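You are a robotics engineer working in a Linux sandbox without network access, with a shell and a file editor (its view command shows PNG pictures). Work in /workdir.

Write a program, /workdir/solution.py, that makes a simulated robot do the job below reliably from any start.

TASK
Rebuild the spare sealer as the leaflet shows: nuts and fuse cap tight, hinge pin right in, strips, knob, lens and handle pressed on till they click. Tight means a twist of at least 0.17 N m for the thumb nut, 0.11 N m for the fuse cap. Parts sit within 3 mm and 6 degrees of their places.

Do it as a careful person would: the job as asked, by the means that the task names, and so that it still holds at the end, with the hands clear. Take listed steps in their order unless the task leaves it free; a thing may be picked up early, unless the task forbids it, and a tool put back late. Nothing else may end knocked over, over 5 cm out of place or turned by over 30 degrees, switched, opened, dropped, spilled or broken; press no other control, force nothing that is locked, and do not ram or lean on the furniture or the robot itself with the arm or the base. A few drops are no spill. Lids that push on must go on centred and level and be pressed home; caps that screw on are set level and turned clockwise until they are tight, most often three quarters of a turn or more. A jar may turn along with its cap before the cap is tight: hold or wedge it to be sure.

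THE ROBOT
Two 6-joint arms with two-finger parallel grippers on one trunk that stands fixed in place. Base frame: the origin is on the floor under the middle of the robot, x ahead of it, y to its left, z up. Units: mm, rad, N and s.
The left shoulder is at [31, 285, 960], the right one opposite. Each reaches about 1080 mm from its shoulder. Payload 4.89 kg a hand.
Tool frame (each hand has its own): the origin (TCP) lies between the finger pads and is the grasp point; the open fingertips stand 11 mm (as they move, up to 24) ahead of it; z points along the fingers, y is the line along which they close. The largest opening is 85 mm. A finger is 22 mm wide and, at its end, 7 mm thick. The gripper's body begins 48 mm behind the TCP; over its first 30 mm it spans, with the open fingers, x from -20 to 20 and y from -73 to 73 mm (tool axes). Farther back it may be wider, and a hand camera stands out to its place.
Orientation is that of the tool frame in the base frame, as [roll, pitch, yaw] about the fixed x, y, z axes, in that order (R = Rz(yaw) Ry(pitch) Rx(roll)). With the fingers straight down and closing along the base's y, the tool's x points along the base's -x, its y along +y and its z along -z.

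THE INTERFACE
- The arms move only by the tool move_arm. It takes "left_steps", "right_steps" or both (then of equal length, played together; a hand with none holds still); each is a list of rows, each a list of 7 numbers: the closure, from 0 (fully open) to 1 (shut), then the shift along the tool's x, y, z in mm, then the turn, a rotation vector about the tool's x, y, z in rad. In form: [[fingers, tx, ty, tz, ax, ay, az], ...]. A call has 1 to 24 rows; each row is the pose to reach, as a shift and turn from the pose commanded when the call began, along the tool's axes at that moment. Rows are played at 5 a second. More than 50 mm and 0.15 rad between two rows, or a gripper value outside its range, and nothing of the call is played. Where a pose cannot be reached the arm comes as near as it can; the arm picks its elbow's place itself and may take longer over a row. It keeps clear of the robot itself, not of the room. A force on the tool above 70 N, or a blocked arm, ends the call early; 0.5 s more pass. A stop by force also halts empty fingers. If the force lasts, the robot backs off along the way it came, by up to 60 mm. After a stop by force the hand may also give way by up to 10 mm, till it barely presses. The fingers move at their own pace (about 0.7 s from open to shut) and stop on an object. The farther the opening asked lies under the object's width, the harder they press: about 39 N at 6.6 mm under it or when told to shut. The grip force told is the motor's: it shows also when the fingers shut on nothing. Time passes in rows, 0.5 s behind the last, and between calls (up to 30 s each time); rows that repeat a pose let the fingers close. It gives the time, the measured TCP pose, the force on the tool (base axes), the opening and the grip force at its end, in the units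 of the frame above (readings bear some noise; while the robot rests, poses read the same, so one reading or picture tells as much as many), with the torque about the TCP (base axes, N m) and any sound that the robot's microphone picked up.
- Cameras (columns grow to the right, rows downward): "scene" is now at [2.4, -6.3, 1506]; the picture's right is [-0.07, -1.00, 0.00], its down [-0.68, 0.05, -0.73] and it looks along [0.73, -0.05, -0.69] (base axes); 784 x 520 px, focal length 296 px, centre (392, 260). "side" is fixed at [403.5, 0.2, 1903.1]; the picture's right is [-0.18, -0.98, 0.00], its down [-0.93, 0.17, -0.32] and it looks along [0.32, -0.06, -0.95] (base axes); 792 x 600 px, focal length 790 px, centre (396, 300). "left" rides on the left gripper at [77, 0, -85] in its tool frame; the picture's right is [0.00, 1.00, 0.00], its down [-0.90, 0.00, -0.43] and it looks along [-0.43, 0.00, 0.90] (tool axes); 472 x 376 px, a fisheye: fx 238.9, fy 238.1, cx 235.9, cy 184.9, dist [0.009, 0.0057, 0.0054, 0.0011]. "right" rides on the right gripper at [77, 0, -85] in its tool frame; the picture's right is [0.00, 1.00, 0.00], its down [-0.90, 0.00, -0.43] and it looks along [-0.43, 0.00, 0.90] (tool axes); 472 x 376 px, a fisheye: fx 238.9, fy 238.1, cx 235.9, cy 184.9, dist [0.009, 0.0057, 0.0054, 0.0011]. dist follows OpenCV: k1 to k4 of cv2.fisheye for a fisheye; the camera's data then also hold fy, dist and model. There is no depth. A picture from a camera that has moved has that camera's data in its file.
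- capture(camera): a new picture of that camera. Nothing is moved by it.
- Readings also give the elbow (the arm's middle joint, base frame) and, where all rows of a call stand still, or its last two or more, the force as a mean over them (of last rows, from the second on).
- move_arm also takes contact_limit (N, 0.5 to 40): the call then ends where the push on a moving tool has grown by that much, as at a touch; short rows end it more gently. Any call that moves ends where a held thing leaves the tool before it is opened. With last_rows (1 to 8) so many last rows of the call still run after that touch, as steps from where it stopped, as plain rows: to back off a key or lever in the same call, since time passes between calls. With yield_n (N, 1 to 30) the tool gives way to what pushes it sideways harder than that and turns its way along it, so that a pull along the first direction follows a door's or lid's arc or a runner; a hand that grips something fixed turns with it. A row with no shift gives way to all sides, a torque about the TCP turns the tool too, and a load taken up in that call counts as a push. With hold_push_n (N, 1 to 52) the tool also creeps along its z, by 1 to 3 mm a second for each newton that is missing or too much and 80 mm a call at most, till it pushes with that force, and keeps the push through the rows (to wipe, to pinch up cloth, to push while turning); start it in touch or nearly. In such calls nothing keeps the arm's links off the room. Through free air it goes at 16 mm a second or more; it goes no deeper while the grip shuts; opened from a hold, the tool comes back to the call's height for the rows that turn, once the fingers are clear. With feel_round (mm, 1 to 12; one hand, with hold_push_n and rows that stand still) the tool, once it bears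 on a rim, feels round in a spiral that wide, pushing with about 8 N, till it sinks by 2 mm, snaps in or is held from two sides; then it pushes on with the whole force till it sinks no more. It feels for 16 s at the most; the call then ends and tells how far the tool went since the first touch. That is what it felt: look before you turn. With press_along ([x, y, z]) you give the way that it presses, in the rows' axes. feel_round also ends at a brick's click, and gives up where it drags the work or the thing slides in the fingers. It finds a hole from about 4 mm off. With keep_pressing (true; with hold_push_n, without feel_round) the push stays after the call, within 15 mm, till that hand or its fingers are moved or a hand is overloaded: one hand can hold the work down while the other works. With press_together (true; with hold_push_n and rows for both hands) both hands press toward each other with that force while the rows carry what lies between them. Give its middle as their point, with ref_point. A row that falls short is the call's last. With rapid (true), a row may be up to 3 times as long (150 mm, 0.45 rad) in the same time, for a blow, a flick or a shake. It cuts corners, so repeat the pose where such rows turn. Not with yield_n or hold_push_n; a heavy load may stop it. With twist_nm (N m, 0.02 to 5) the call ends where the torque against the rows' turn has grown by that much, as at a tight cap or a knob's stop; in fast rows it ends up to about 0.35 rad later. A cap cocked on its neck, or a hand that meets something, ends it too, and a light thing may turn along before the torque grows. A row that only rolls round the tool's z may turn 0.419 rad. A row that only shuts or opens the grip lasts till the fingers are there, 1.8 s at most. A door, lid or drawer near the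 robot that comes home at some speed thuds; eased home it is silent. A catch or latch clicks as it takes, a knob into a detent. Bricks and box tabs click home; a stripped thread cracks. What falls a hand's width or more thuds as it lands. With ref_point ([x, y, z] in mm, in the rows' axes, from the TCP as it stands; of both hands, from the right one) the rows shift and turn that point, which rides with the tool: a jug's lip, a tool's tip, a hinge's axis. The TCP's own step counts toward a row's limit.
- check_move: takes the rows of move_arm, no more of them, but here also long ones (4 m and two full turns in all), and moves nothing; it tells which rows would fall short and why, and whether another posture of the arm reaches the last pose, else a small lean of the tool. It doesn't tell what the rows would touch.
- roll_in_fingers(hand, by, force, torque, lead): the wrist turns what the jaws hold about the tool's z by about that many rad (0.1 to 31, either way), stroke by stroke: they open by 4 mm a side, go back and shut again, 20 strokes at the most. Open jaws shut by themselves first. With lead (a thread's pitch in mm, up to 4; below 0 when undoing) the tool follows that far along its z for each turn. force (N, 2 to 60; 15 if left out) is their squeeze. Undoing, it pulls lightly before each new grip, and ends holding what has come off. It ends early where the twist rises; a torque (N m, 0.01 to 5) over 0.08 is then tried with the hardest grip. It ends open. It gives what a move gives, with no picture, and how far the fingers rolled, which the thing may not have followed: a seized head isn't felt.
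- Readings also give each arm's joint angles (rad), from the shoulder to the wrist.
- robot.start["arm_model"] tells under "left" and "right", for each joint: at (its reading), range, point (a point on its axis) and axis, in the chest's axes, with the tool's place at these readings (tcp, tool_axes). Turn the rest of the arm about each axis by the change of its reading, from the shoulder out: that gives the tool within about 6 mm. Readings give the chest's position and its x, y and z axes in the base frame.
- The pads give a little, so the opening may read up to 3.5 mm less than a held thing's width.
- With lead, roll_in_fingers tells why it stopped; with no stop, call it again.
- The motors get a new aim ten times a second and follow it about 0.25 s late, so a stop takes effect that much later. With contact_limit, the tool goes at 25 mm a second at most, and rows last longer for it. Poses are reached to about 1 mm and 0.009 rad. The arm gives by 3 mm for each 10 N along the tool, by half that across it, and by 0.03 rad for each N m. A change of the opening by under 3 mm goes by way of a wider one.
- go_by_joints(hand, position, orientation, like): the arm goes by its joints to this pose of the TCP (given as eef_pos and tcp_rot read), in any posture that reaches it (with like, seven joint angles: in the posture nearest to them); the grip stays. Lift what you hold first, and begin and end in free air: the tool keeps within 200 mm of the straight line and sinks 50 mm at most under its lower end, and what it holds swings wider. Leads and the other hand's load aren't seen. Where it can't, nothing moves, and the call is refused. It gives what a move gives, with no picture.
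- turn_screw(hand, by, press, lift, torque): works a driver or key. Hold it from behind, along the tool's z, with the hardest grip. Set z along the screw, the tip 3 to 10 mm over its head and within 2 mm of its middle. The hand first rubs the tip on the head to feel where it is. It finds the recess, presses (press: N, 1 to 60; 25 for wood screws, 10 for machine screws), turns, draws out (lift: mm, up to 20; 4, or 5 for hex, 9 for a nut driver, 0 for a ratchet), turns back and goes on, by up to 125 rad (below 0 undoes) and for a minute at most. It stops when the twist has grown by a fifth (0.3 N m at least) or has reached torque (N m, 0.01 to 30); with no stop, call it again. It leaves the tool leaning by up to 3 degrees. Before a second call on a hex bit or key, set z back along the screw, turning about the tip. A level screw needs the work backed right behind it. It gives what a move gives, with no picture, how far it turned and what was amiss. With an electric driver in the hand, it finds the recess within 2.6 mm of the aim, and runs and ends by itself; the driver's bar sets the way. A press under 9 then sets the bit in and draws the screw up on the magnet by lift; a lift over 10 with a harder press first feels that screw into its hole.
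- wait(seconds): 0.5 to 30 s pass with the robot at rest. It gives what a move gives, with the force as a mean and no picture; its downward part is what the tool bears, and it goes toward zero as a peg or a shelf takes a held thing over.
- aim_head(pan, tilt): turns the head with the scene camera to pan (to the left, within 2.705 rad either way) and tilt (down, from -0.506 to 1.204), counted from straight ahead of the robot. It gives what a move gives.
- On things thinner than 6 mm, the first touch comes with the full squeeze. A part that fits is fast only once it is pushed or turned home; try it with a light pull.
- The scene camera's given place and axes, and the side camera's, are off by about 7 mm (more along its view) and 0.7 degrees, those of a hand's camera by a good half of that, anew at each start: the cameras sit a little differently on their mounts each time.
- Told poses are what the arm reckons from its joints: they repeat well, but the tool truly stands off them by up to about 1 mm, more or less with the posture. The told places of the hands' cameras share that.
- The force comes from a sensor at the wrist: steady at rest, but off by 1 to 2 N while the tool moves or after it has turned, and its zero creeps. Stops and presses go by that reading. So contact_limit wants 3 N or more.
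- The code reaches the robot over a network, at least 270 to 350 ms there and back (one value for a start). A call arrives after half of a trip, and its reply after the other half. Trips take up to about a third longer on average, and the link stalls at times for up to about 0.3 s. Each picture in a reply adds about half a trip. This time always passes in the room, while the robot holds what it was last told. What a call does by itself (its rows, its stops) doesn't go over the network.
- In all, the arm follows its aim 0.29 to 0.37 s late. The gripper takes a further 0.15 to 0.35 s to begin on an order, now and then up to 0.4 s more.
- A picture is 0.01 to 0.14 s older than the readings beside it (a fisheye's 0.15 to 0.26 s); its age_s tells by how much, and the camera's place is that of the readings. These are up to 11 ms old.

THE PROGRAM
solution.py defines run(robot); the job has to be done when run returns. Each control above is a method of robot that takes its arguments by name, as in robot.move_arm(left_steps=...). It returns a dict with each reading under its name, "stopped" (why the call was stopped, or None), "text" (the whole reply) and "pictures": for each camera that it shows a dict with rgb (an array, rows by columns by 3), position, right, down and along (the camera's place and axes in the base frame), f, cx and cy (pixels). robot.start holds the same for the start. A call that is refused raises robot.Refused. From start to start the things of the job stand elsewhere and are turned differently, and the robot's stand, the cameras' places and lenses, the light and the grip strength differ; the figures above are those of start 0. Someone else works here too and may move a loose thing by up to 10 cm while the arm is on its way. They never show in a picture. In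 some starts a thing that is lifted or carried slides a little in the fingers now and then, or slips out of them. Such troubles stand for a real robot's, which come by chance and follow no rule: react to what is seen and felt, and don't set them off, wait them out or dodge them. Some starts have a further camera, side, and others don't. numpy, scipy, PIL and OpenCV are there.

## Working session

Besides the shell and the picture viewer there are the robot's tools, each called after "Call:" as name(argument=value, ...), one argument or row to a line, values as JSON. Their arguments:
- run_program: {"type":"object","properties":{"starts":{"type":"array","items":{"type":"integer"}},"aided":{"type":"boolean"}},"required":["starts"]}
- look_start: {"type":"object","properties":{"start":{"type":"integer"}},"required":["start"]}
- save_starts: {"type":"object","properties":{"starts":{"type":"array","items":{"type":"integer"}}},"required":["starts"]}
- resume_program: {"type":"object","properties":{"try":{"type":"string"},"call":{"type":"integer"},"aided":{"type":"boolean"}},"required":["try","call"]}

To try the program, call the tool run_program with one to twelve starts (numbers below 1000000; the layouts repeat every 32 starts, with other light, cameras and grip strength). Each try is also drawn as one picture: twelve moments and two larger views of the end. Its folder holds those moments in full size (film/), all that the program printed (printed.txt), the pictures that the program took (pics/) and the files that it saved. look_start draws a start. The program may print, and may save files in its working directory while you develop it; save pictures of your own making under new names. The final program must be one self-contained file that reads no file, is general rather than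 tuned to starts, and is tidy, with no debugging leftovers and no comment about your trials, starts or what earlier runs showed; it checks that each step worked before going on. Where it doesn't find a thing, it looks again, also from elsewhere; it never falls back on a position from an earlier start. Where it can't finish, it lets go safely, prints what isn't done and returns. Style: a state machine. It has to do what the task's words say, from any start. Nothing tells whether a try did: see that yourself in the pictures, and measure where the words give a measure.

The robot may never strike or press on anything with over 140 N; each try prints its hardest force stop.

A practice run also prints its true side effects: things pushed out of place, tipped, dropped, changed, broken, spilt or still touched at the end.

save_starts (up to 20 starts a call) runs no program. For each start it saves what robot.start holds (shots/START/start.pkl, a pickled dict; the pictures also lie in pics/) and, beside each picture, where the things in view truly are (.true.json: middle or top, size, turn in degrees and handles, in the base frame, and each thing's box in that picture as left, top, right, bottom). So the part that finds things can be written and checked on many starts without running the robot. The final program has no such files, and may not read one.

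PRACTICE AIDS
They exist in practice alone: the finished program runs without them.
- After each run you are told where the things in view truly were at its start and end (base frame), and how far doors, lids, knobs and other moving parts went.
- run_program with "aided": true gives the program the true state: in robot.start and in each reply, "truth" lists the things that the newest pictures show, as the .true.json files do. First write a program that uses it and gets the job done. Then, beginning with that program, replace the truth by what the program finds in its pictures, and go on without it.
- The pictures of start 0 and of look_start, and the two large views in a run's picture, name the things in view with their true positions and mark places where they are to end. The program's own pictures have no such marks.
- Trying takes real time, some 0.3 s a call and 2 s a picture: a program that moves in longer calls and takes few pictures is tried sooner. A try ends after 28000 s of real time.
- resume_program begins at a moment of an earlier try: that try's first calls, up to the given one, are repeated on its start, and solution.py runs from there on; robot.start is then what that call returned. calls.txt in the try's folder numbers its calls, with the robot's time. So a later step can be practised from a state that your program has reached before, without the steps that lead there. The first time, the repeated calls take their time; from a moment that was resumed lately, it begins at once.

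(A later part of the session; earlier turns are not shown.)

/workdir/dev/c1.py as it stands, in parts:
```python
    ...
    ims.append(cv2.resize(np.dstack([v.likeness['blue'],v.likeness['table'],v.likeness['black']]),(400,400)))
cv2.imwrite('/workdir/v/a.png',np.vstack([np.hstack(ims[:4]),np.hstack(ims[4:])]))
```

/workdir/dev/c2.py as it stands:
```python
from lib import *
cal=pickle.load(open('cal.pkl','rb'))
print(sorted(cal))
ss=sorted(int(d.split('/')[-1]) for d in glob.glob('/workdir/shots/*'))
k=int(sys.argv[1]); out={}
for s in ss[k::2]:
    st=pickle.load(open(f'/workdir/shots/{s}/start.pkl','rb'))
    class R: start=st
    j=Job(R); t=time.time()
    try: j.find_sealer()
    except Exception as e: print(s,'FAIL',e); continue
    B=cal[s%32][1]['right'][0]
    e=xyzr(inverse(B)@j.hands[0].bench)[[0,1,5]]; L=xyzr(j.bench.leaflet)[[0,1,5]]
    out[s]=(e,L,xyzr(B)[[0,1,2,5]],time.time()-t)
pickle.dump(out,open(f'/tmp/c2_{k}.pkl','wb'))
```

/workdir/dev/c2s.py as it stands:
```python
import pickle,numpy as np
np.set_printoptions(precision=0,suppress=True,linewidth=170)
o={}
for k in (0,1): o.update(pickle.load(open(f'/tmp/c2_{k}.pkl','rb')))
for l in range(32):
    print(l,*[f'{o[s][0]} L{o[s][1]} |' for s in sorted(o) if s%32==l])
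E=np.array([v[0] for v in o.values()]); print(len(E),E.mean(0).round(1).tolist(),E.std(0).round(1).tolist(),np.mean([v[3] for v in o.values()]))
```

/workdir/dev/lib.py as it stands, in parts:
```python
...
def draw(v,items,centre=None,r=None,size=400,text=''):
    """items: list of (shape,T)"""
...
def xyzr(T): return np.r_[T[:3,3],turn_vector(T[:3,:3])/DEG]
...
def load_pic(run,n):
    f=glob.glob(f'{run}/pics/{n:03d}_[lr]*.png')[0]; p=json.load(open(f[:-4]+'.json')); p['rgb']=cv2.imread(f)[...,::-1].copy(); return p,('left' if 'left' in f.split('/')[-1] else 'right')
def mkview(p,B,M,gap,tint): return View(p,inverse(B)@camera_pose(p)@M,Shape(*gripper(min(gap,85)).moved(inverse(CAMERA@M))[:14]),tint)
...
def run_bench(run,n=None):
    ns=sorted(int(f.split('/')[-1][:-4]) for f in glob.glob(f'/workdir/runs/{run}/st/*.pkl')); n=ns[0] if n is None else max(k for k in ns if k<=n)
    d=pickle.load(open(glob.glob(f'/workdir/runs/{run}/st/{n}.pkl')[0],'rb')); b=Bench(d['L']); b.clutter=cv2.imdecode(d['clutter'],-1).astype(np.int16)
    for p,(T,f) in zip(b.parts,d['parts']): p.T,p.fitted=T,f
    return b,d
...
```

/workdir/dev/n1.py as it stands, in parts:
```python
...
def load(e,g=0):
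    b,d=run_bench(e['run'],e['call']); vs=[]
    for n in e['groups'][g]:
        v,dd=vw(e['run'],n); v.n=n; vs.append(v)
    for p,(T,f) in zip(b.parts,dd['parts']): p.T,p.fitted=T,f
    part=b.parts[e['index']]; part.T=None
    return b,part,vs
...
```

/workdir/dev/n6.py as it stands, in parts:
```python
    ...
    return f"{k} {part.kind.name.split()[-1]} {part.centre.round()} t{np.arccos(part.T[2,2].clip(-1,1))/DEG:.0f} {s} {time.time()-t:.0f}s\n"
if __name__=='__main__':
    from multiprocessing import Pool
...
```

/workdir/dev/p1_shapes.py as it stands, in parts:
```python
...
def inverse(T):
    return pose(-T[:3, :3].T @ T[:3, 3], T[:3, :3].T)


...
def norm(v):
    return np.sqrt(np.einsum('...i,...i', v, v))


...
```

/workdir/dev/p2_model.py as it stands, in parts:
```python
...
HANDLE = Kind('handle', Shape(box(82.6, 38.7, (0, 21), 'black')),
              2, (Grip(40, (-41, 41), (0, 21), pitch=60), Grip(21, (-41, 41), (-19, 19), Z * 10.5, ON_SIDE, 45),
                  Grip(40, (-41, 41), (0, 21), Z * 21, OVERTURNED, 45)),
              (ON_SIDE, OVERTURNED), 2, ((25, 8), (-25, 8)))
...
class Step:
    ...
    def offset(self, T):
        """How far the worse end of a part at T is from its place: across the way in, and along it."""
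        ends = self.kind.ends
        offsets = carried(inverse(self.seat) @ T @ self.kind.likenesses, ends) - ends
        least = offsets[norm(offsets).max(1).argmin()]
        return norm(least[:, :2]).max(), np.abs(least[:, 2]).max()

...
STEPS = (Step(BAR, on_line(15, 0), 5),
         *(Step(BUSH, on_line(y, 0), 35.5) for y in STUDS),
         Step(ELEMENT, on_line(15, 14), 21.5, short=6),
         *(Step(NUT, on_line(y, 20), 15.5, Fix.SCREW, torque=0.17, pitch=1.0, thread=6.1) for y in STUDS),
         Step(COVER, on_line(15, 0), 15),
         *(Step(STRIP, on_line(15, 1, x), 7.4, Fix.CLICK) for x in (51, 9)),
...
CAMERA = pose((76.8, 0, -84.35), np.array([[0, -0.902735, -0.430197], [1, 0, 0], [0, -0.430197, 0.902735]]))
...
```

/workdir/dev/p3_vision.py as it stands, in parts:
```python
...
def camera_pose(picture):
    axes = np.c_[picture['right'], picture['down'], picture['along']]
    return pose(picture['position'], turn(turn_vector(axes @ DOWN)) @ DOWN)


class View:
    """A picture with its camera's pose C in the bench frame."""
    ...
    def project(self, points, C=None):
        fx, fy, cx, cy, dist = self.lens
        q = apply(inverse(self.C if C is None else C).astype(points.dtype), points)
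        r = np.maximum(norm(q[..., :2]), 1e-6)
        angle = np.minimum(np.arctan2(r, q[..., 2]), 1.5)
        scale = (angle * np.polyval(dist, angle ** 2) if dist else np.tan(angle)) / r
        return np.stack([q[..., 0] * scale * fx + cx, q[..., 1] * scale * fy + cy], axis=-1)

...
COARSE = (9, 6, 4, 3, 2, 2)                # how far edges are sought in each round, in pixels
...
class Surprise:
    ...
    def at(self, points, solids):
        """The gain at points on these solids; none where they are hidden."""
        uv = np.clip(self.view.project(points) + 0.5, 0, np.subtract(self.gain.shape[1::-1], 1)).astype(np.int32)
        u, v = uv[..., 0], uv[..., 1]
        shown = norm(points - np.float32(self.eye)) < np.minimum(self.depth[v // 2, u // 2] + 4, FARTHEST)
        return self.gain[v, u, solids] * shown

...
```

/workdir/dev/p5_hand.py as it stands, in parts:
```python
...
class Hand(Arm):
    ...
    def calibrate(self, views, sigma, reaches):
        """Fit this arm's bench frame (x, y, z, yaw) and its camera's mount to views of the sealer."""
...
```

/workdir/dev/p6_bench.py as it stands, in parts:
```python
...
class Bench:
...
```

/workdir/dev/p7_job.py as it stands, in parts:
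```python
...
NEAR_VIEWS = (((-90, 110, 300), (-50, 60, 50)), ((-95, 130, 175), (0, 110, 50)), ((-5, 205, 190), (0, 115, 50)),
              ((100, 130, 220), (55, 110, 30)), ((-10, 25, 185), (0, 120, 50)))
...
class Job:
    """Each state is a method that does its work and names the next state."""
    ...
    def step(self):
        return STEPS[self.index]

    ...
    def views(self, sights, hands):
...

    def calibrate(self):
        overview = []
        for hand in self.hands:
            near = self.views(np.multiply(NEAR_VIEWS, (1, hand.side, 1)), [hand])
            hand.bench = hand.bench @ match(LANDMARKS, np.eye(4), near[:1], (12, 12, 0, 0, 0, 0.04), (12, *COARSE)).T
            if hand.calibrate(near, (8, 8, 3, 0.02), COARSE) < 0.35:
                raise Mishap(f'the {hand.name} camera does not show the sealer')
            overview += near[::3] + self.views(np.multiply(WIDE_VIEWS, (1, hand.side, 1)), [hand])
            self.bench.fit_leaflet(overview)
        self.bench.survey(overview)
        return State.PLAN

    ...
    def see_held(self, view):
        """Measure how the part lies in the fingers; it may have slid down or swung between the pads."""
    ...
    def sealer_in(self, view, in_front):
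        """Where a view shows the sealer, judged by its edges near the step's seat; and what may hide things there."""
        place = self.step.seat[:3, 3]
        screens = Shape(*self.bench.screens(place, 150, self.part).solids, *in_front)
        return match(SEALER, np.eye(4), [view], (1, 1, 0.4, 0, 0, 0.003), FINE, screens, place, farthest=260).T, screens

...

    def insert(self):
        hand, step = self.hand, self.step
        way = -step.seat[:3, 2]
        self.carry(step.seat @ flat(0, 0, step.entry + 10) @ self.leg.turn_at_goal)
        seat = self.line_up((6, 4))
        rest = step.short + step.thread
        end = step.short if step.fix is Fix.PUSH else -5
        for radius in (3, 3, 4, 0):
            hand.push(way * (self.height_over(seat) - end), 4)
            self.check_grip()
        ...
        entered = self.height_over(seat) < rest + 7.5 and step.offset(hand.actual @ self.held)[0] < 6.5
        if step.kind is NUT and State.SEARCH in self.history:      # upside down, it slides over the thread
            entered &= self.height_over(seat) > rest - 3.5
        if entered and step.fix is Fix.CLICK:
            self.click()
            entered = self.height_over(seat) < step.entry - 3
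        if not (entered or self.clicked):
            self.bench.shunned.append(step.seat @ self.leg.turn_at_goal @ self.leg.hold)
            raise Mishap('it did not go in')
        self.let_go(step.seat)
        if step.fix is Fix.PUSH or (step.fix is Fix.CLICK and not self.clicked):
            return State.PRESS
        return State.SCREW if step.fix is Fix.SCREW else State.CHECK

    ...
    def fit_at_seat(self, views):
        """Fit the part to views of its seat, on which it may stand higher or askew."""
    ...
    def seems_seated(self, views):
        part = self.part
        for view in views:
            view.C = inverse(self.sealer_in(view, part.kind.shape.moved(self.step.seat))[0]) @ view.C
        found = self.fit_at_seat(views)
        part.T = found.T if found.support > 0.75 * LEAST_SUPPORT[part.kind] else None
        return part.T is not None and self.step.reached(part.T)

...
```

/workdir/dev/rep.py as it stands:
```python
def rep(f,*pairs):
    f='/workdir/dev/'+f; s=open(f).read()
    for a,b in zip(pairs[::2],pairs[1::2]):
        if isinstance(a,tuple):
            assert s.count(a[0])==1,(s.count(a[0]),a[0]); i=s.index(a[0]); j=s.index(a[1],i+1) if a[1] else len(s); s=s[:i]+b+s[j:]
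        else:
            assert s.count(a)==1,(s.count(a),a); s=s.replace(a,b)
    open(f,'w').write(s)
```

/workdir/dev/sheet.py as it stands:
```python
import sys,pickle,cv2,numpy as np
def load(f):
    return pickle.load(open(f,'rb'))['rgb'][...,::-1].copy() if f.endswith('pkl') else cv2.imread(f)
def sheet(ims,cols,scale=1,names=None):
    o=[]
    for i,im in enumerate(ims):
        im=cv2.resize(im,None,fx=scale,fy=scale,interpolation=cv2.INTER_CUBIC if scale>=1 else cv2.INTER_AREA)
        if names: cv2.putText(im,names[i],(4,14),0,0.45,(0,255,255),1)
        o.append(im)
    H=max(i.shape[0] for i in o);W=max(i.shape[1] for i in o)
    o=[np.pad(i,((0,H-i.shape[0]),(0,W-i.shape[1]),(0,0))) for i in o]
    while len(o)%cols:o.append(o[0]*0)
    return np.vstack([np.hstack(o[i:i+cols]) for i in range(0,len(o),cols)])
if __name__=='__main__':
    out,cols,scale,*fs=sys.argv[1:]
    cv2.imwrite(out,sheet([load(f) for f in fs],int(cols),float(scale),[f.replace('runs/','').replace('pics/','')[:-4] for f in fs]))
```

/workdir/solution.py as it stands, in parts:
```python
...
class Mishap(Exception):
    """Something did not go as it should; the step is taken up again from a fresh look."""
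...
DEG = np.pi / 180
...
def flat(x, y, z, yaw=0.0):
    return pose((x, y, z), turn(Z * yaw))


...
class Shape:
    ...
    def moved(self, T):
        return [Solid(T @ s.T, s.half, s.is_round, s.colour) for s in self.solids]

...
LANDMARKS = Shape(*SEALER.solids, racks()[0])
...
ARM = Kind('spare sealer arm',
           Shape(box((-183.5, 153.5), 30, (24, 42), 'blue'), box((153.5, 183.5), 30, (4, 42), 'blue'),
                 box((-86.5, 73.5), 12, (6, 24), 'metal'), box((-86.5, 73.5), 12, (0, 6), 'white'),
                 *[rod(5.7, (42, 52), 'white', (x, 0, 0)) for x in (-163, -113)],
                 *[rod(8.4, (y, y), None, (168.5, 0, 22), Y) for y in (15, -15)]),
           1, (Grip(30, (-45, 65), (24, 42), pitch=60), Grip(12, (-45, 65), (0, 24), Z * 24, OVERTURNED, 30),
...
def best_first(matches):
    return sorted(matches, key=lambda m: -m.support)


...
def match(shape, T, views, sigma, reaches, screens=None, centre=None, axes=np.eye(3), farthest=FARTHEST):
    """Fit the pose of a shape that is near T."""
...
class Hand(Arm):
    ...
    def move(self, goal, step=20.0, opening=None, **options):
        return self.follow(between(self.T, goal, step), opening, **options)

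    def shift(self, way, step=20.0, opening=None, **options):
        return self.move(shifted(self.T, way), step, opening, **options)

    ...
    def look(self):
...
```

```bash
cd /workdir/dev && cat > c3.py <<'EOF'
from lib import *
T={}
for r in sorted(glob.glob('/workdir/runs/*/st')):
    run=r.split('/')[-2]; s=int(run.split('start')[1].split('_')[0])
    try: b,d=run_bench(run)
    except Exception as e: continue
    H={h[0]:h for h in d['hands']}
    T[s%32]=(H['right'][1],d['L'],run)
for l in sorted(T): print(l,xyzr(T[l][0])[[0,1,2,5]].round(1),xyzr(T[l][1])[[0,1,5]].round(0),end=' ; ')
pickle.dump(T,open('layouts.pkl','wb'))
EOF
python3 c3.py; sed -i "s/cal=pickle.load(open('cal.pkl','rb'))/cal=pickle.load(open('layouts.pkl','rb'))/; s/^print(sorted(cal))//; s/    B=cal\[s%32\]\[1\]\['right'\]\[0\]/    if s%32 not in cal: continue\n    B=cal[s%32][0]/; s/L=xyzr(j.bench.leaflet)\[\[0,1,5\]\]/L=(xyzr(j.bench.leaflet)-xyzr(cal[s%32][1]))[[0,1,5]]/" c2.py; (python3 c2.py 0 & python3 c2.py 1; wait); python3 c2s.py
```

```text
0 [ 861.4 -110.5  740.7    0. ] [131.  37.  11.] ; 1 [ 862.1 -160.7  739.6   -0.1] [166. -29.  -1.] ; 2 [ 864.4 -110.6  740.2   -0.2] [146. -41.   1.] ; 3 [860.9 -60.9 741.    0.2] [145. 132.  -2.] ; 4 [861.8 -61.1 740.    0. ] [ 151. -104.   -4.] ; 5 [ 864.6 -210.3  741.    -0. ] [151. -24.  -3.] ; 6 [862.3 -11.1 740.6  -0.1] [167.  23.   1.] ; 7 [864.3 188.1 740.7  -0.1] [123.  11.   8.] ; 8 [ 863.7 -160.9  740.4    0. ] [162.   5.  -2.] ; 9 [ 743.1 -476.4  740.3  -45. ] [168.  -3.   2.] ; 10 [ 862.4 -211.3  739.7   -0. ] [163. -35.  -2.] ; 11 [723.1 498.  739.9  44.9] [149. -70.   5.] ; 12 [863.5  -9.5 740.4  -0. ] [142. -69.   1.] ; 13 [722.8 497.1 740.2  44.9] [ 155. -101.    3.] ; 14 [862.2 -59.5 740.   -0.1] [157.  23.   1.] ; 15 [ 864.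  -109.5  740.1   -0.1] [125. -25.   1.] ; 16 [ 864.  -109.9  740.7    0.1] [123.  16.   7.] ; 17 [862.5  -8.9 740.4   0. ] [122.  -6.   6.] ; 18 [ 864.8 -111.2  740.9   -0.1] [107.   6.   5.] ; 19 [864.  -61.4 738.5  -0.1] [146. -16.  -3.] ; 20 [861.9 -59.4 739.5  -0.1] [155.  35.  -1.] ; 21 [861.8  -9.9 739.4   0.2] [159.  39.  -4.] ; 22 [862.2 190.  740.1  -0.1] [124.  20.   9.] ; 23 [864.1 -11.8 740.4  -0.1] [165. -49.  -1.] ; 24 [864.7 -11.4 739.9  -0.2] [145. -11.  -3.] ; 25 [ 862.5 -158.8  740.5    0.1] [152.  38.  -2.] ; 26 [862.2  -9.1 739.3  -0. ] [169. -19.  -1.] ; 27 [862.6  -9.7 740.3   0. ] [148.  35.  -5.] ; 28 [ 862.2 -160.   740.2    0.1] [169. -19.  -0.] ; 29 [ 862.9 -109.5  740.2   -0.2] [106. -88.  -2.] ; 30 [863.2 -11.6 740.1   0. ] [145.   1.  -7.] ; 31 [864.1 -11.  740.7  -0.1] [138.  57.   6.] ; 0 [ 1. -3. -0.] L[ 2. -0. -0.] | [-1.  1.  1.] L[ 2. -1. -0.] | [-4. -4.  0.] L[ 0.  0. -0.] |
1 [1. 3. 1.] L[-0. -0. -0.] | [-7. -1. -0.] L[ 2. -1.  0.] | [-2. -1.  0.] L[-1. -0. -0.] |
2 [-4.  1. -0.] L[ 0. -0.  0.] | [-3.  1.  0.] L[ 3. -1.  0.] | [ 1. -5. -0.] L[ 0.  0. -1.] |
3 [-4. -1. -0.] L[-1.  1. -0.] | [-2.  4.  1.] L[-2. -2.  0.] | [9. 0. 1.] L[-0. -1.  0.] |
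4 [-2.  3. -0.] L[ 1. -1. -0.] | [ 6.  2. -0.] L[ 2. -1.  0.] | [3. 2. 0.] L[ 0. -2.  0.] |
5 [ 1. -1.  0.] L[ 1. -0. -0.] | [ 8. 14. -0.] L[ 2.  2. -1.] | [-5. -3.  0.] L[ 1. -2.  0.] |
6 [-2.  2. -0.] L[ 0. -1. -0.] | [-1. -5.  0.] L[-1. -1. -0.] | [ 6. -3.  0.] L[ 2.  0. -0.] |
7 [-2. -1.  0.] L[ 2. -1.  0.] | [-1.  2. -0.] L[ 2.  1. -0.] | [-8.  6.  0.] L[ 2. -0. -0.] |
8 [1. 2. 0.] L[ 1. -1. -0.] | [-2.  1.  0.] L[-0. -1. -0.] | [ 4. -3. -0.] L[-1. -1. -0.] |
9 [ 0. -0. -0.] L[ 1. -1.  0.] | [2. 1. 0.] L[-0. -1.  0.] | [5. 9. 0.] L[ 2. -1. -0.] |
10 [-1.  1.  1.] L[-1. -2.  0.] | [-5.  1. -0.] L[-2.  1. -0.] | [-3. -0.  0.] L[-4. -1. -0.] |
11 [ 2. -2.  0.] L[-1. -0. -1.] | [ -9. -10.   1.] L[-2. -0. -0.] | [-2.  7. -0.] L[-1.  1. -0.] |
12 [-3. -0.  0.] L[ 1. -1.  0.] | [-1. -3.  0.] L[ 1. -0. -0.] | [-2.  5.  1.] L[ 0. -1.  0.] |
13 [3. 3. 1.] L[ 1.  1. -0.] | [-4. -2.  0.] L[-1.  1. -0.] | [-3. 14. -1.] L[-0.  3. -0.] |
14 [6. 7. 2.] L[ 0. -3.  0.] | [ -4. -11.  -0.] L[ 2. -1. -0.] | [ 0. -0.  0.] L[ 1. -0. -0.] |
15 [-2.  3.  0.] L[ 2. -1.  0.] | [-3. -4.  0.] L[ 0. -1.  0.] | [-9. -5. -0.] L[ 1. -2.  0.] |
16 [1. 0. 0.] L[ 1. -0. -0.] | [ 2. -2. -1.] L[ 3. -1.  0.] |
17 [0. 2. 0.] L[ 5. -1.  0.] | [-5. -2. -0.] L[ 2. -1. -0.] |
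18 [-10.   4.   1.] L[ 1.  1. -0.] | [ 0.  6. -0.] L[ 3.  0. -0.] |
19 [2. 6. 1.] L[ 2. -0. -0.] | [30. -5. -0.] L[ 4. -0. -0.] | [-5.  3.  0.] L[ 1. -0. -0.] |
20 [-8.  0.  1.] L[-0. -0. -0.] | [-4. -2.  0.] L[-1. -2.  0.] | [ 0. -6.  0.] L[ 1. -0. -0.] |
21 [ 5.  0. -0.] L[ 2. -1.  0.] | [-1. -1. -1.] L[ 0.  1. -0.] | [-2.  0.  0.] L[-1.  0. -0.] |
22 [ 1. -1.  0.] L[ 4.  0. -1.] | [-1. -1. -0.] L[ 1.  1. -0.] | [-6.  4.  1.] L[ 2.  0. -1.] |
23 [ 0. -2.  0.] L[ 1. -1.  0.] | [ 6. -3. -0.] L[ 2. -1.  0.] | [-4. -2.  0.] L[ 0. -1.  0.] |
24 [-5.  1.  0.] L[ 2. -1.  0.] | [-3. -2.  0.] L[ 1. -1. -0.] | [-7. -1. -0.] L[ 1. -1.  0.] |
25 [-2. -1. -0.] L[1. 1. 0.] | [ 4. -1.  0.] L[ 1.  0. -0.] | [ 2. -7. -0.] L[ 1.  0. -0.] |
26 [0. 2. 0.] L[ 1. -2. -0.] | [-2.  4.  0.] L[ 0. -1. -0.] | [ 3. -3.  0.] L[ 2. -1.  0.] |
27 [ 4. -2. -0.] L[ 1.  1. -0.] | [ 5. -8. -0.] L[ 2. -0.  0.] | [-2.  1.  0.] L[ 2. -0. -0.] |
28 [-4.  1.  0.] L[-2.  0. -0.] | [ 8. -1. -1.] L[ 2. -1. -0.] | [ 1.  2. -1.] L[ 1.  1. -0.] |
29 [-2. -1. -0.] L[ 1. -0.  0.] | [3. 1. 0.] L[ 2. -1. -0.] | [-2.  3. -0.] L[-0. -2.  1.] |
30 [-7. -4.  0.] L[ 2. -2.  0.] | [-9.  1. -0.] L[ 1. -1. -0.] | [ 8. -4. -1.] L[ 3. -1. -0.] |
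31 [-7.  2. -1.] L[ 1.  0. -0.] | [-4.  3.  0.] L[ 1. -1. -0.] | [1. 2. 1.] L[ 0. -1. -0.] |
93 [-0.6, 0.2, 0.1] [5.2, 4.1, 0.4] 1.0043609296121905
```

```bash
cd /workdir && sed -n 84,172p dev/p4_plan.py; ls runs/021_start154/pics | grep png | tr '\n' ' ' | cut -c1-1500
```

```text
# --------------------------------------------------------------------------
# What an arm can reach
# --------------------------------------------------------------------------
ARM_BASE = np.array([60.0, -420.0, 960.0])     # of the right arm; the left one is its mirror image
UPPER_ARM, FOREARM, SIDESTEP, WRIST, TOOL = 425.0, 392.0, 134.0, 100.0, 242.0
ROLL_LIMIT = 2.88
MOST_TILT = 61 * DEG


class Arm:
    def __init__(self, name, bench):
        self.name, self.side = name, 1 if name == 'left' else -1
        self.bench = bench                 # the bench frame in the base frame, as this arm reckons it
        self.mirror = np.array([1, -self.side, 1])

    @property
    def base(self):
        return apply(inverse(self.bench), ARM_BASE * self.mirror)

    def posture(self, tools):
        """For poses of the tool: the last joint's angle, the reach to spare and points in wrist and forearm."""
        tools = self.bench @ tools
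        x, z, p = (tools[:, :3, k] * self.mirror for k in (0, 2, 3))
        wrist = p - TOOL * z - ARM_BASE
        pan = np.arctan2(wrist[:, 1], wrist[:, 0]) - np.arcsin(np.minimum(SIDESTEP / norm(wrist[:, :2]), 1))
        across = np.c_[-np.sin(pan), np.cos(pan), 0 * pan]
        out = unit(np.cross(z, across))
        roll = np.arctan2(np.sum(np.cross(x, out) * z, 1), -np.sum(x * out, 1))
        knuckle = wrist - WRIST * out
        end = knuckle - SIDESTEP * across
        spare = np.minimum(UPPER_ARM + FOREARM - norm(end), norm(end) - 230)
        links = np.stack([wrist, knuckle, end, 0.8 * end], axis=1)
        return roll, spare, apply(inverse(self.bench), (links + ARM_BASE) * self.mirror)

    def strain(self, tools, terrain, retreat=np.zeros(3)):
        """The cost of taking each pose and retreating from it; infinite where the arm cannot."""
        roll, spare, links = self.posture(tools)
        spare = np.minimum(spare, self.posture(pose(retreat) @ tools)[1])
        tilt = np.arccos(np.clip(-tools[:, 2, 2], -1, 1))
        able = (spare > 2) & (np.abs(roll) < ROLL_LIMIT) & (tilt < MOST_TILT)
        able &= (links[..., 2] - 72 > terrain.far[cells(links)] / 10).all(1)
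        cost = np.square(tilt / (35 * DEG)) + 1.5 * ramp(spare, 25, 0) ** 2 + 0.06 * roll ** 2
        return np.where(able, cost, np.inf)

    def route(self, start, goal, terrain, points):
        """Poses from above the start to above the goal that keep the points clear and the wrist in range."""
        rolls = self.posture(np.array([start, goal]))[0]
        a, b = start[:3, 2], goal[:3, 2]
        tilt = unit(np.cross(a, b)) * np.arctan2(norm(np.cross(a, b)), a @ b)
        way = goal[:3, 3] - start[:3, 3]
        length = norm(way) + 150 * (norm(tilt) + abs(rolls[1] - rolls[0]))
        shares = np.linspace(0, 1, int(length / 12) + 2)
        path = np.array([pose(start[:3, 3] + s * way, turn(tilt * s) @ start[:3, :3]) for s in shares])
        spins = self.side * (self.posture(path)[0] - np.interp(shares, (0, 1), rolls))
        path = np.array([T @ flat(0, 0, 0, spin) for T, spin in zip(path, spins)])
        for _ in range(4):
            least = path[:, 2, 3] + terrain.rise(path, points)
            z = np.maximum(path[:, 2, 3], (least - 0.6 * length * np.abs(shares - shares[:, None])).max(1))
            path[:, 2, 3] = np.minimum(np.maximum.accumulate(z), np.maximum.accumulate(z[::-1])[::-1])
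            inward = (self.base - path[:, :3, 3])[:, :2]
            lack = np.maximum(4 - self.posture(path)[1], 0) * np.sign(norm(inward) - 600)
            path[:, :2, 3] += 1.1 * lack[:, None] * unit(inward)
        return path

    def viewpoint(self, target, eye, terrain):
        """The tool pose that shows the target from as near the wanted eye as may be, and its cost."""
        target, eye = np.asarray(target, float), np.asarray(eye, float)
        inward = unit((self.base - eye) * (1, 1, 0))
        mounts = np.array([flat(0, 0, 0, a * DEG) @ pose(R=turn(-X * lean)) @ inverse(CAMERA)
                           for a in range(0, 360, 10) for lean in (0.05, 0.2)])
        tools, costs = [], []
        for back, up in product((0, 20, 45, 80, 120, 180, 260), (0, 40, 90)):
            place = eye + back * inward + up * Z
            along = unit(target - place)
            right = unit(np.cross(X, along))
            tools.append(pose(place, np.c_[right, np.cross(along, right), along]) @ mounts)
            costs.append(np.full(len(mounts), (back + up) / 25))
        tools = np.vstack(tools)
        costs = np.concatenate(costs) + self.strain(tools, terrain)
        able = np.isfinite(costs)
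        costs[able] += np.where(terrain.rise(tools[able], hull(OPENING, 0)) > 0, np.inf, 0)
        return tools[costs.argmin()], costs.min()

    def resting(self):
        """A pose drawn back to the arm's own side, high over everything."""
        place = self.base + (260, self.side * 330, 170)
        return pose(place, turn(Z * self.side * 65 * DEG) @ DOWN)

000_left.png 000_right.png 000_scene.png 000_side.png 004_left.png 007_left.png 009_left.png 012_left.png 015_left.png 017_left.png 020_left.png 022_left.png 025_left.png 027_left.png 030_left.png 032_left.png 037_right.png 039_right.png 042_right.png 044_right.png 047_right.png 049_right.png 052_right.png 054_right.png 057_right.png 059_right.png 062_right.png 064_right.png 070_left.png 082_left.png 085_left.png 087_left.png 090_left.png 092_left.png 094_left.png 097_left.png 099_left.png 105_left.png 108_left.png 116_left.png 118_left.png 120_left.png 122_left.png 127_right.png 134_right.png 136_right.png 148_right.png 150_right.png 156_right.png 158_right.png 165_right.png 170_left.png 178_left.png 180_left.png 183_left.png 185_left.png 187_left.png 189_left.png 191_left.png 194_left.png 203_left.png 205_left.png 208_left.png 210_left.png 212_left.png 214_left.png 216_left.png 219_left.png 224_left.png 230_left.png 238_left.png 240_left.png 242_left.png 244_left.png 247_left.png 249_left.png 251_left.png 257_right.png 262_right.png 270_right.png 277_right.png 279_right.png 281_right.png 283_right.png 285_right.png 288_right.png 290_right.png 292_right.png 297_right.png 306_left.png 308_left.png 310_left.png 317_left.png 319_left.png 328_left.png 330_left.png 333_left.png 335_left.png 337_left.png 339_left.png 341_left.png 343_left.png 345_left.png 347_left.png 350_left.png 355_left.png 362_left.png 368_left.png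 371_left.png 379_left.png 381_left.png 383_left.png 385_left.p
```

View /workdir/runs/021_start154/film.png

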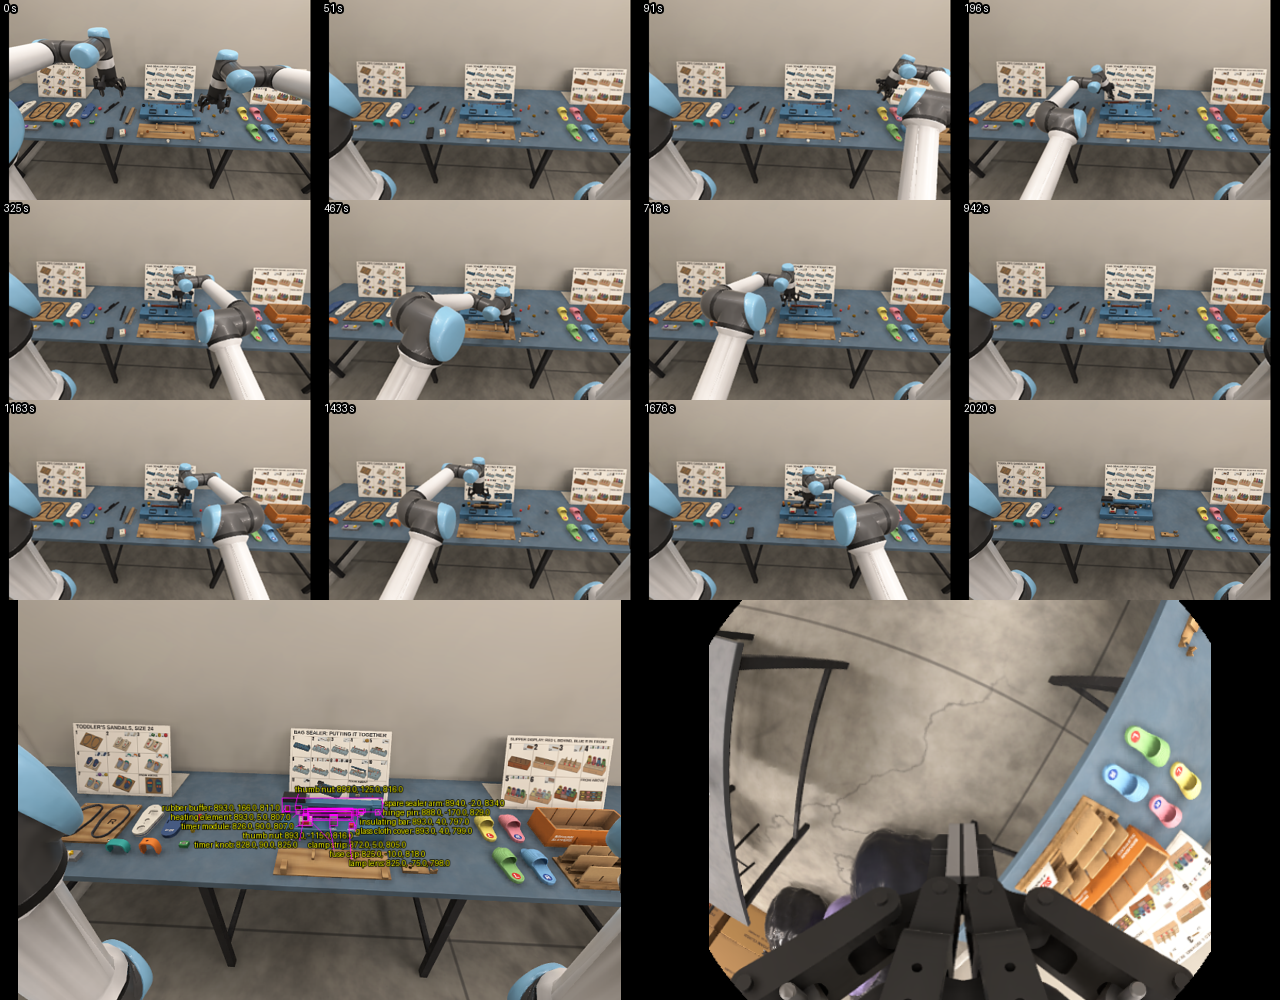

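```bash
cd /workdir/dev && cat > at.py <<'EOF'
# at.py run x y z radius_px lo hi [n]: crops round a base-frame point
from lib import *
def crops(run,P,r,lo,hi,n=8):
    run=glob.glob('/workdir/runs/'+run)[0]; out=[]
    ns=sorted(int(f.split('/')[-1].split('_')[0]) for f in glob.glob(run+'/pics/*_[lr]*.png'))
    for k in ns:
        if not lo<=k<=hi: continue
        p,_=load_pic(run,k); C=camera_pose(p); v=View.__new__(View); v.lens=(p['f'],p['fy'],p['cx'],p['cy'],(*p['dist'][::-1],1.0)); v.C=C
        c=v.project(np.array(P,float)); d=norm(C[:3,3]-P)
        if not(30<c[0]<440 and 20<c[1]<330 and d<330): continue
        rr=r*239/d; kk=100/rr; im=cv2.warpAffine(p['rgb'][...,::-1].copy(),np.array([[kk,0,100-kk*c[0]],[0,kk,100-kk*c[1]]]),(200,200),flags=cv2.INTER_CUBIC)
        cv2.putText(im,str(k),(3,14),0,.5,(0,255,255),1); out.append(im)
    return out[-n:]
if __name__=='__main__':
    ims=[]
    for a in sys.argv[1:]:
        a=a.split(); ims+=crops(a[0],np.array(a[1:4],float),float(a[4]),*map(int,a[5:]))
    cv2.imwrite('/workdir/v/a.png',sheet(ims,8))
EOF
python3 at.py "021_start154 893 125 805 35 500 900 8" "021_start151 893 136 855 70 700 2000 24"; tail -75 ../runs/021_start151/calls.txt | awk '{printf "%s:%s ",$1,substr($4,1,1)}'
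```

```text
672:m 673:c 674:m 675:c 676:m 677:m 678:m 679:m 680:m 681:m 682:m 683:c 684:m 685:c 686:m 687:c 688:m 689:m 690:m 691:m 692:m 693:m 694:m 695:m 696:m 697:m 698:c 699:m 700:c 701:m 702:c 703:m 704:m 705:m 706:m 707:m 708:m 709:m 710:m 711:m 712:m 713:c 714:m 715:c 716:m 717:c 718:m 719:c 720:m 721:m 722:m 723:m 724:m 725:c 726:m 727:c 728:m 729:m 730:m 731:m 732:m 733:m 734:m 735:c 736:m 737:c 738:m 739:c 740:m 741:m 742:m 743:m 744:m 745:m 746:m 
```

View /workdir/v/a.png

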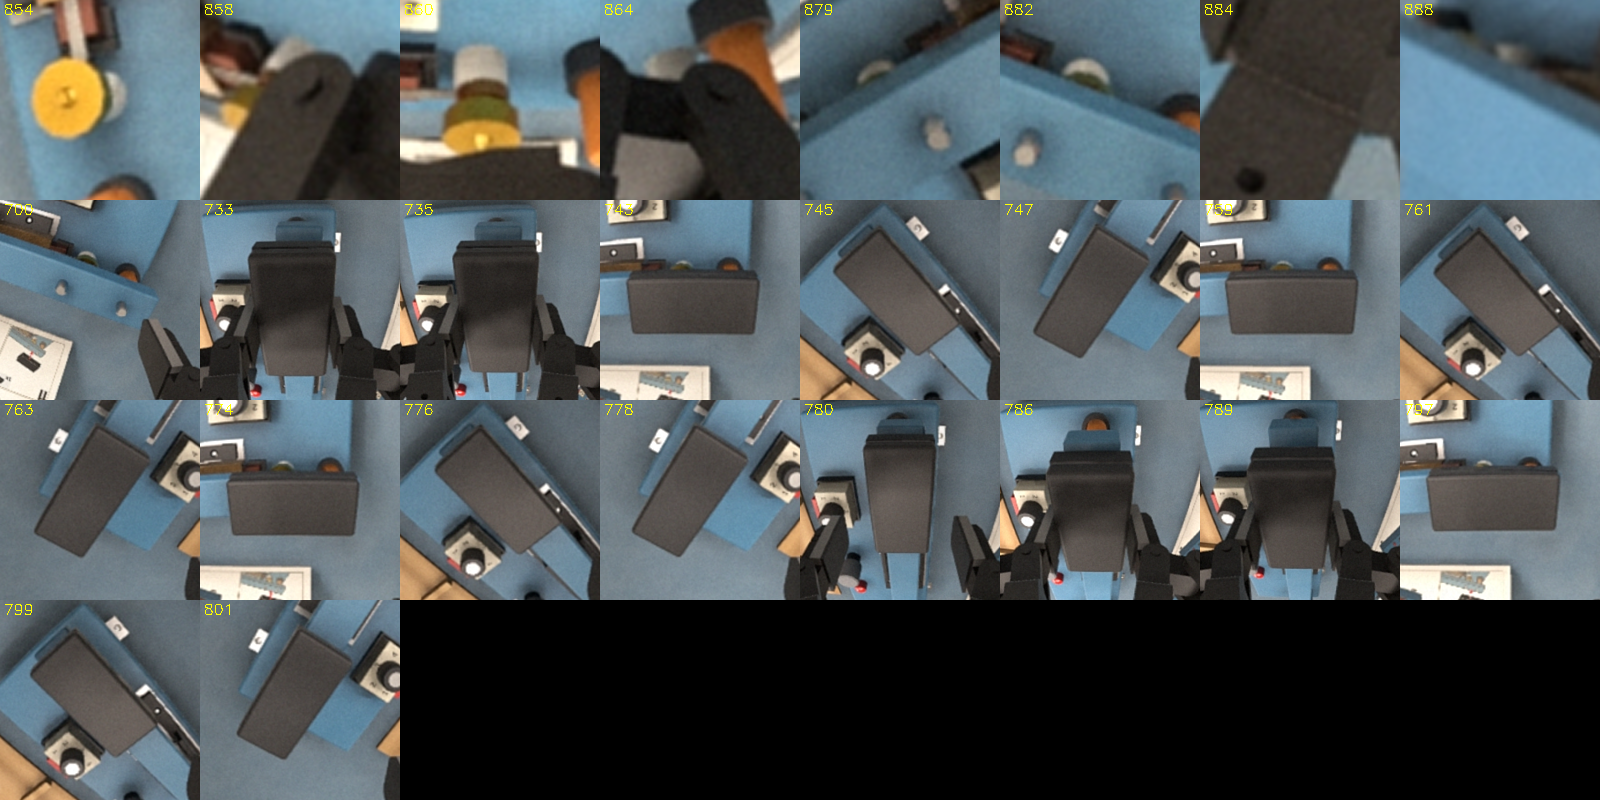

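```bash
cd /workdir/dev && cat >> lib.py <<'EOF'
def pic_numbers(run,hand='[lr]*'): return sorted(int(f.split('/')[-1].split('_')[0]) for f in glob.glob(f'{run}/pics/*_{hand}.png'))
def clean_job(name):
    """A Job calibrated offline from a clean run's pictures; j.vw(n,gap) gives views."""
    run=glob.glob('/workdir/runs/'+name)[0]; s=int(run.split('start')[1]); lay=pickle.load(open('/workdir/dev/layouts.pkl','rb'))[s%32]
    class R: start=pickle.load(open(f'/workdir/shots/{s%32}/start.pkl','rb'))
    j=Job(R); j.bench=Bench(lay[1]); j.hands=[Hand(R,n,lay[0].copy(),j.sounds) for n in ('left','right')]; H={h.name:h for h in j.hands}
    def vw(n,gap=85):
        p,hn=load_pic(run,n); h=H[hn]; v=mkview(p,h.bench,h.mount,gap,h.tint); h.tint=v.tint if h.tint is None else h.tint; v.tool=inverse(h.bench)@v.told@inverse(CAMERA); v.n=n; return v
    for h in j.hands: h.calibrate([vw(n) for n in pic_numbers(run,h.name)[1:6]],(8,8,3,0.02),COARSE)
    j.vw=vw; j.run_dir=run
    return j
EOF
cat > c4.py <<'EOF'
from lib import *
ims=[]
for name,sets in (('021_start151',((743,745,747),(759,761,763),(774,776,778),(797,799,801))),*((f'021_start{s}',None) for s in (144,145,146,148,149,150,152,153,154,155))):
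    j=clean_job(name)
    for p,s in zip(j.bench.parts,STEPS): p.T,p.fitted=s.seat,True
    j.index=17
    for ns in sets or [pic_numbers(j.run_dir)[-3:]]:
        vs=[j.vw(n) for n in ns]; ok=j.seems_seated(vs); m=j.fit_at_seat(vs)
        print(name,ns,ok,xyzr(inverse(j.step.seat)@m.T),round(m.support,2),np.array(j.step.offset(m.T)))
        if sets: ims+=[draw(v,[(HANDLE.shape,j.step.seat)],size=260,text=str(v.n)) for v in vs]
cv2.imwrite('/workdir/v/a.png',sheet(ims,6))
EOF
python3 c4.py
```

```text
021_start151 (743, 745, 747) False [ 0.65  3.04 -0.76 -0.53 -0.34 -0.79] 0.77 [3.75 1.01]
021_start151 (759, 761, 763) False [ 1.51  2.88 -0.57 -0.4  -0.55 -0.61] 0.74 [3.68 0.97]
021_start151 (774, 776, 778) False [ 0.76  4.03 -0.47 -0.64  0.08 -0.85] 0.77 [4.83 0.53]
021_start151 (797, 799, 801) True [ 0.54  0.55 -0.71 -0.56 -0.63 -0.25] 0.77 [0.94 1.16]
021_start144 [784, 786, 788] True [ 0.27  1.98 -0.71  0.    0.03 -0.64] 0.78 [2.46 0.73]
021_start145 [639, 641, 643] True [ 0.38 -0.48 -0.84 -0.11  0.18  0.03] 0.73 [0.63 0.97]
021_start146 [726, 728, 730] True [ 0.25  1.12 -1.19  0.09 -0.06 -0.24] 0.79 [1.3  1.23]
021_start148 [614, 616, 618] True [ 0.54 -0.96  0.31 -0.49 -0.14  0.12] 0.68 [1.09 0.41]
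021_start149 [623, 625, 627] True [ 0.4   0.96  0.15 -0.23  0.36 -0.14] 0.73 [1.2  0.41]
021_start150 [612, 615, 617] True [ 0.23  0.29 -0.94 -0.06  0.06  0.31] 0.74 [0.58 0.98]
021_start152 [657, 659, 661] True [ 0.51  0.72 -0.81 -0.27  0.33 -0.85] 0.74 [1.5  1.05]
021_start153 [733, 735, 737] True [ 0.48  0.02 -0.85 -0.21 -0.49  0.12] 0.77 [0.42 1.21]
021_start154 [937, 939, 941] True [ 0.69  0.69  0.08 -0.41 -0.48 -0.55] 0.74 [1.31 0.43]
021_start155 [675, 677, 679] True [ 0.93  0.55 -0.77 -0.84  0.3  -0.33] 0.73 [1.37 0.98]
```

View /workdir/v/a.png

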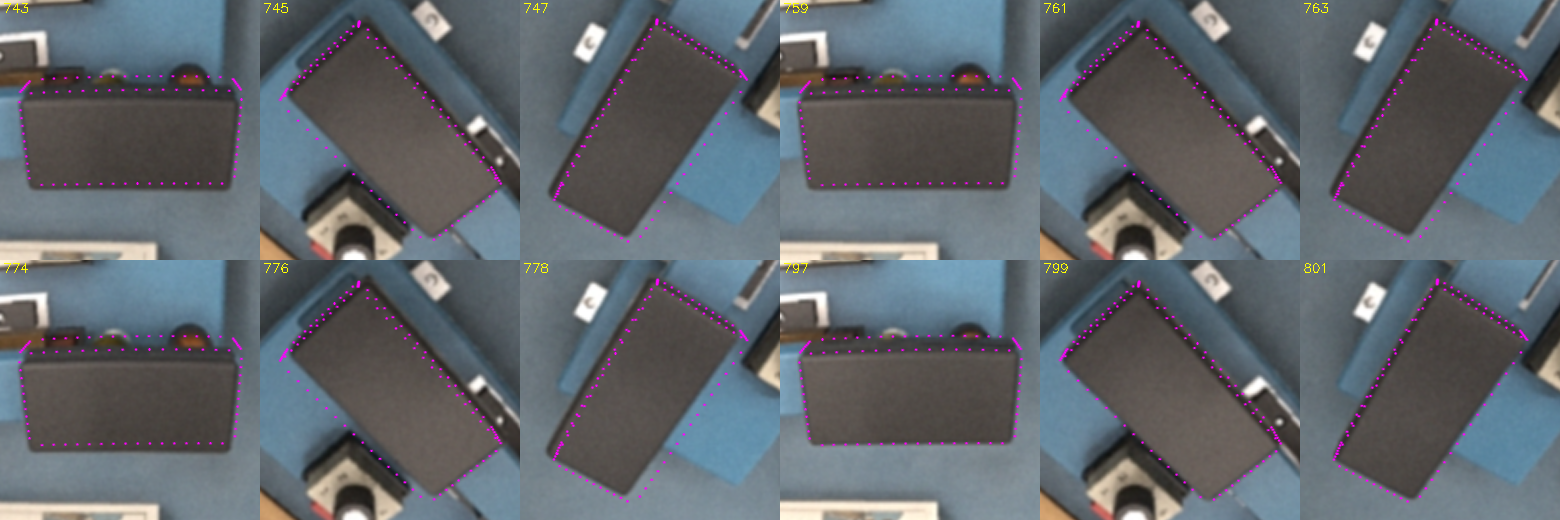

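```bash
cd /workdir/dev && cp ../solution.py clean_021.py && python3 - <<'EOF'
from rep import rep
rep('p7_job.py',
('    def calibrate(self):','            if hand.calibrate('),
'''    def calibrate(self):
        """Fix the bench frame from close by, where the first estimate may be centimetres off; then find the parts."""
        overview = []
        for hand in self.hands:
            sights = np.multiply(NEAR_VIEWS, (1, hand.side, 1))
            near = self.views(sights[:1], [hand])
            fits = (match(LANDMARKS, flat(x, y, 0), near, (12, 12, 0, 0, 0, 0.04), (12, *COARSE))
                    for x, y in product(range(-60, 61, 20), repeat=2))
            hand.bench = hand.bench @ best_first(fits)[0].T
            near += self.views(sights[1:], [hand])
''',
'''    def insert(self):
''',
'''    def square_up(self):
        """The sealer's arm has play in its hinge; swing it into line by the held part that is now fast on it."""
        hand, step = self.hand, self.step
        hand.move(hand.actual)
        view = hand.look()
        self.see_held(view)
        T = hand.T @ self.held
        seat = self.sealer_in(view, step.kind.shape.moved(T))[0] @ step.seat
        hand.shift(X * np.clip((seat - T)[0, 3], -4, 4) + Z)

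    def insert(self):
''',
'''            raise Mishap('it did not go in')
''',
'''            raise Mishap('it did not go in')
        if self.clicked and step.base is ARM:
            self.square_up()
''')
EOF
cat > c5.py <<'EOF'
from lib import *
lay=pickle.load(open('layouts.pkl','rb')); rng=np.random.default_rng(int(sys.argv[1]))
for run in sorted(glob.glob('/workdir/runs/021*')+glob.glob('/workdir/runs/018*'))[int(sys.argv[1])::2]:
    s=int(run.split('start')[1]); B=lay[s%32][0]; o=[]
    for hn in ('left','right'):
        p,_=load_pic(run,pic_numbers(run,hn)[1]); E=flat(*rng.uniform(-65,65,2),0,rng.normal()*2*DEG)
        v=mkview(p,B@E,np.eye(4),85,None); t=time.time()
        f=best_first(match(LANDMARKS, flat(x, y, 0), [v], (12, 12, 0, 0, 0, 0.04), (12, *COARSE)) for x, y in product(range(-60, 61, 20), repeat=2))
        good=[norm(xyzr(E@m.T)[:2])<10 for m in f]
        o.append(f'{xyzr(E@f[0].T)[[0,1,5]].round(1)} {f[0].support:.2f} n{sum(good)} bad {max(m.support for m,g in zip(f,good) if not g):.2f} dt {v.tint-mkview(p,B,np.eye(4),85,None).tint:.2f} {time.time()-t:.0f}s')
    print(s,*o,sep=' | ')
EOF
(python3 c5.py 0 & python3 c5.py 1; wait)
```

```text
101 | [0.7 5.4 0.4] 0.42 n4 bad 0.15 dt 0.00 3s | [-4.5 -3.6 -0.2] 0.48 n5 bad 0.17 dt 0.00 3s
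103 | [-5.6  3.6 -0.1] 0.54 n6 bad 0.17 dt -0.01 3s | [-6.9 -0.5  0.3] 0.49 n4 bad 0.20 dt 0.00 3s
105 | [ 4.9  0.5 -0.1] 0.51 n6 bad 0.17 dt -0.00 3s | [ 2.7  1.4 -0.6] 0.43 n6 bad 0.14 dt -0.01 3s
107 | [-0.4  1.3 -0.4] 0.50 n7 bad 0.15 dt 0.00 3s | [ 2.1 -4.5 -0.1] 0.53 n7 bad 0.19 dt -0.00 3s
109 | [3.6 2.  0.2] 0.53 n6 bad 0.19 dt 0.01 4s | [0.9 9.2 0.4] 0.28 n4 bad 0.13 dt -0.00 4s
111 | [-1.3  3.3  0. ] 0.43 n6 bad 0.18 dt 0.00 3s | [-5.9 -2.   0. ] 0.57 n4 bad 0.22 dt 0.00 3s
145 | [ 0.6 -1.3 -0.1] 0.46 n5 bad 0.18 dt 0.00 3s | [ 0.9 -1.  -0.2] 0.53 n6 bad 0.22 dt 0.00 3s
100 | [0.  1.4 0.4] 0.24 n6 bad 0.17 dt 0.00 4s | [0.1 5.7 0.3] 0.49 n3 bad 0.18 dt -0.01 3s
102 | [ 1.1  1.9 -0.4] 0.48 n4 bad 0.21 dt 0.01 3s | [-1.7  3.3 -0.1] 0.28 n5 bad 0.22 dt -0.00 3s
104 | [3.8 4.4 0.1] 0.50 n4 bad 0.18 dt -0.00 3s | [ 3.   3.9 -0.1] 0.29 n4 bad 0.21 dt -0.00 3s
106 | [ 4.8 -1.2 -0. ] 0.59 n5 bad 0.22 dt -0.01 3s | [-2.6 -5.9 -0.2] 0.58 n5 bad 0.23 dt -0.01 3s
108 | [-2.3 -0.9 -0.5] 0.53 n4 bad 0.19 dt 0.01 3s | [-3.2 -3.3  0.1] 0.47 n4 bad 0.24 dt -0.01 3s
110 | [-2.3  3.1  0.1] 0.31 n5 bad 0.13 dt -0.01 3s | [-0.1  0.8 -0.2] 0.34 n5 bad 0.16 dt -0.01 3s
144 | [ 5.  -7.2 -0.2] 0.28 n4 bad 0.15 dt -0.01 4s | [1.9 4.  0.3] 0.28 n5 bad 0.18 dt -0.00 3s
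146 | [-7.1 -2.7 -0. ] 0.43 n6 bad 0.13 dt -0.00 4s | [-2.7  0.7 -0.1] 0.39 n6 bad 0.14 dt 0.00 4s
148 | [ 1.4 -0.6 -0.1] 0.34 n4 bad 0.14 dt 0.02 3s | [ 4.4 -1.  -0.1] 0.54 n4 bad 0.22 dt 0.00 3s
150 | [-1.6  1.6  0.1] 0.56 n6 bad 0.17 dt 0.00 3s | [ 5.   4.4 -0.2] 0.55 n6 bad 0.20 dt -0.03 3s
152 | [-3.2 -0.1 -0.1] 0.53 n6 bad 0.20 dt 0.01 3s | [-5.4 -6.5  0. ] 0.56 n6 bad 0.24 dt 0.00 3s
154 | [-4.2 -6.2 -0.2] 0.54 n4 bad 0.20 dt 0.00 3s | [-5.  -5.1 -0. ] 0.27 n6 bad 0.17 dt -0.01 3sTraceback (most recent call last):
  File "/workdir/dev/c5.py", line 6, in <module>
    p,_=load_pic(run,pic_numbers(run,hn)[1]); E=flat(*rng.uniform(-65,65,2),0,rng.normal()*2*DEG)
                     ~~~~~~~~~~~~~~~~~~~^^^
IndexError: list index out of range
```

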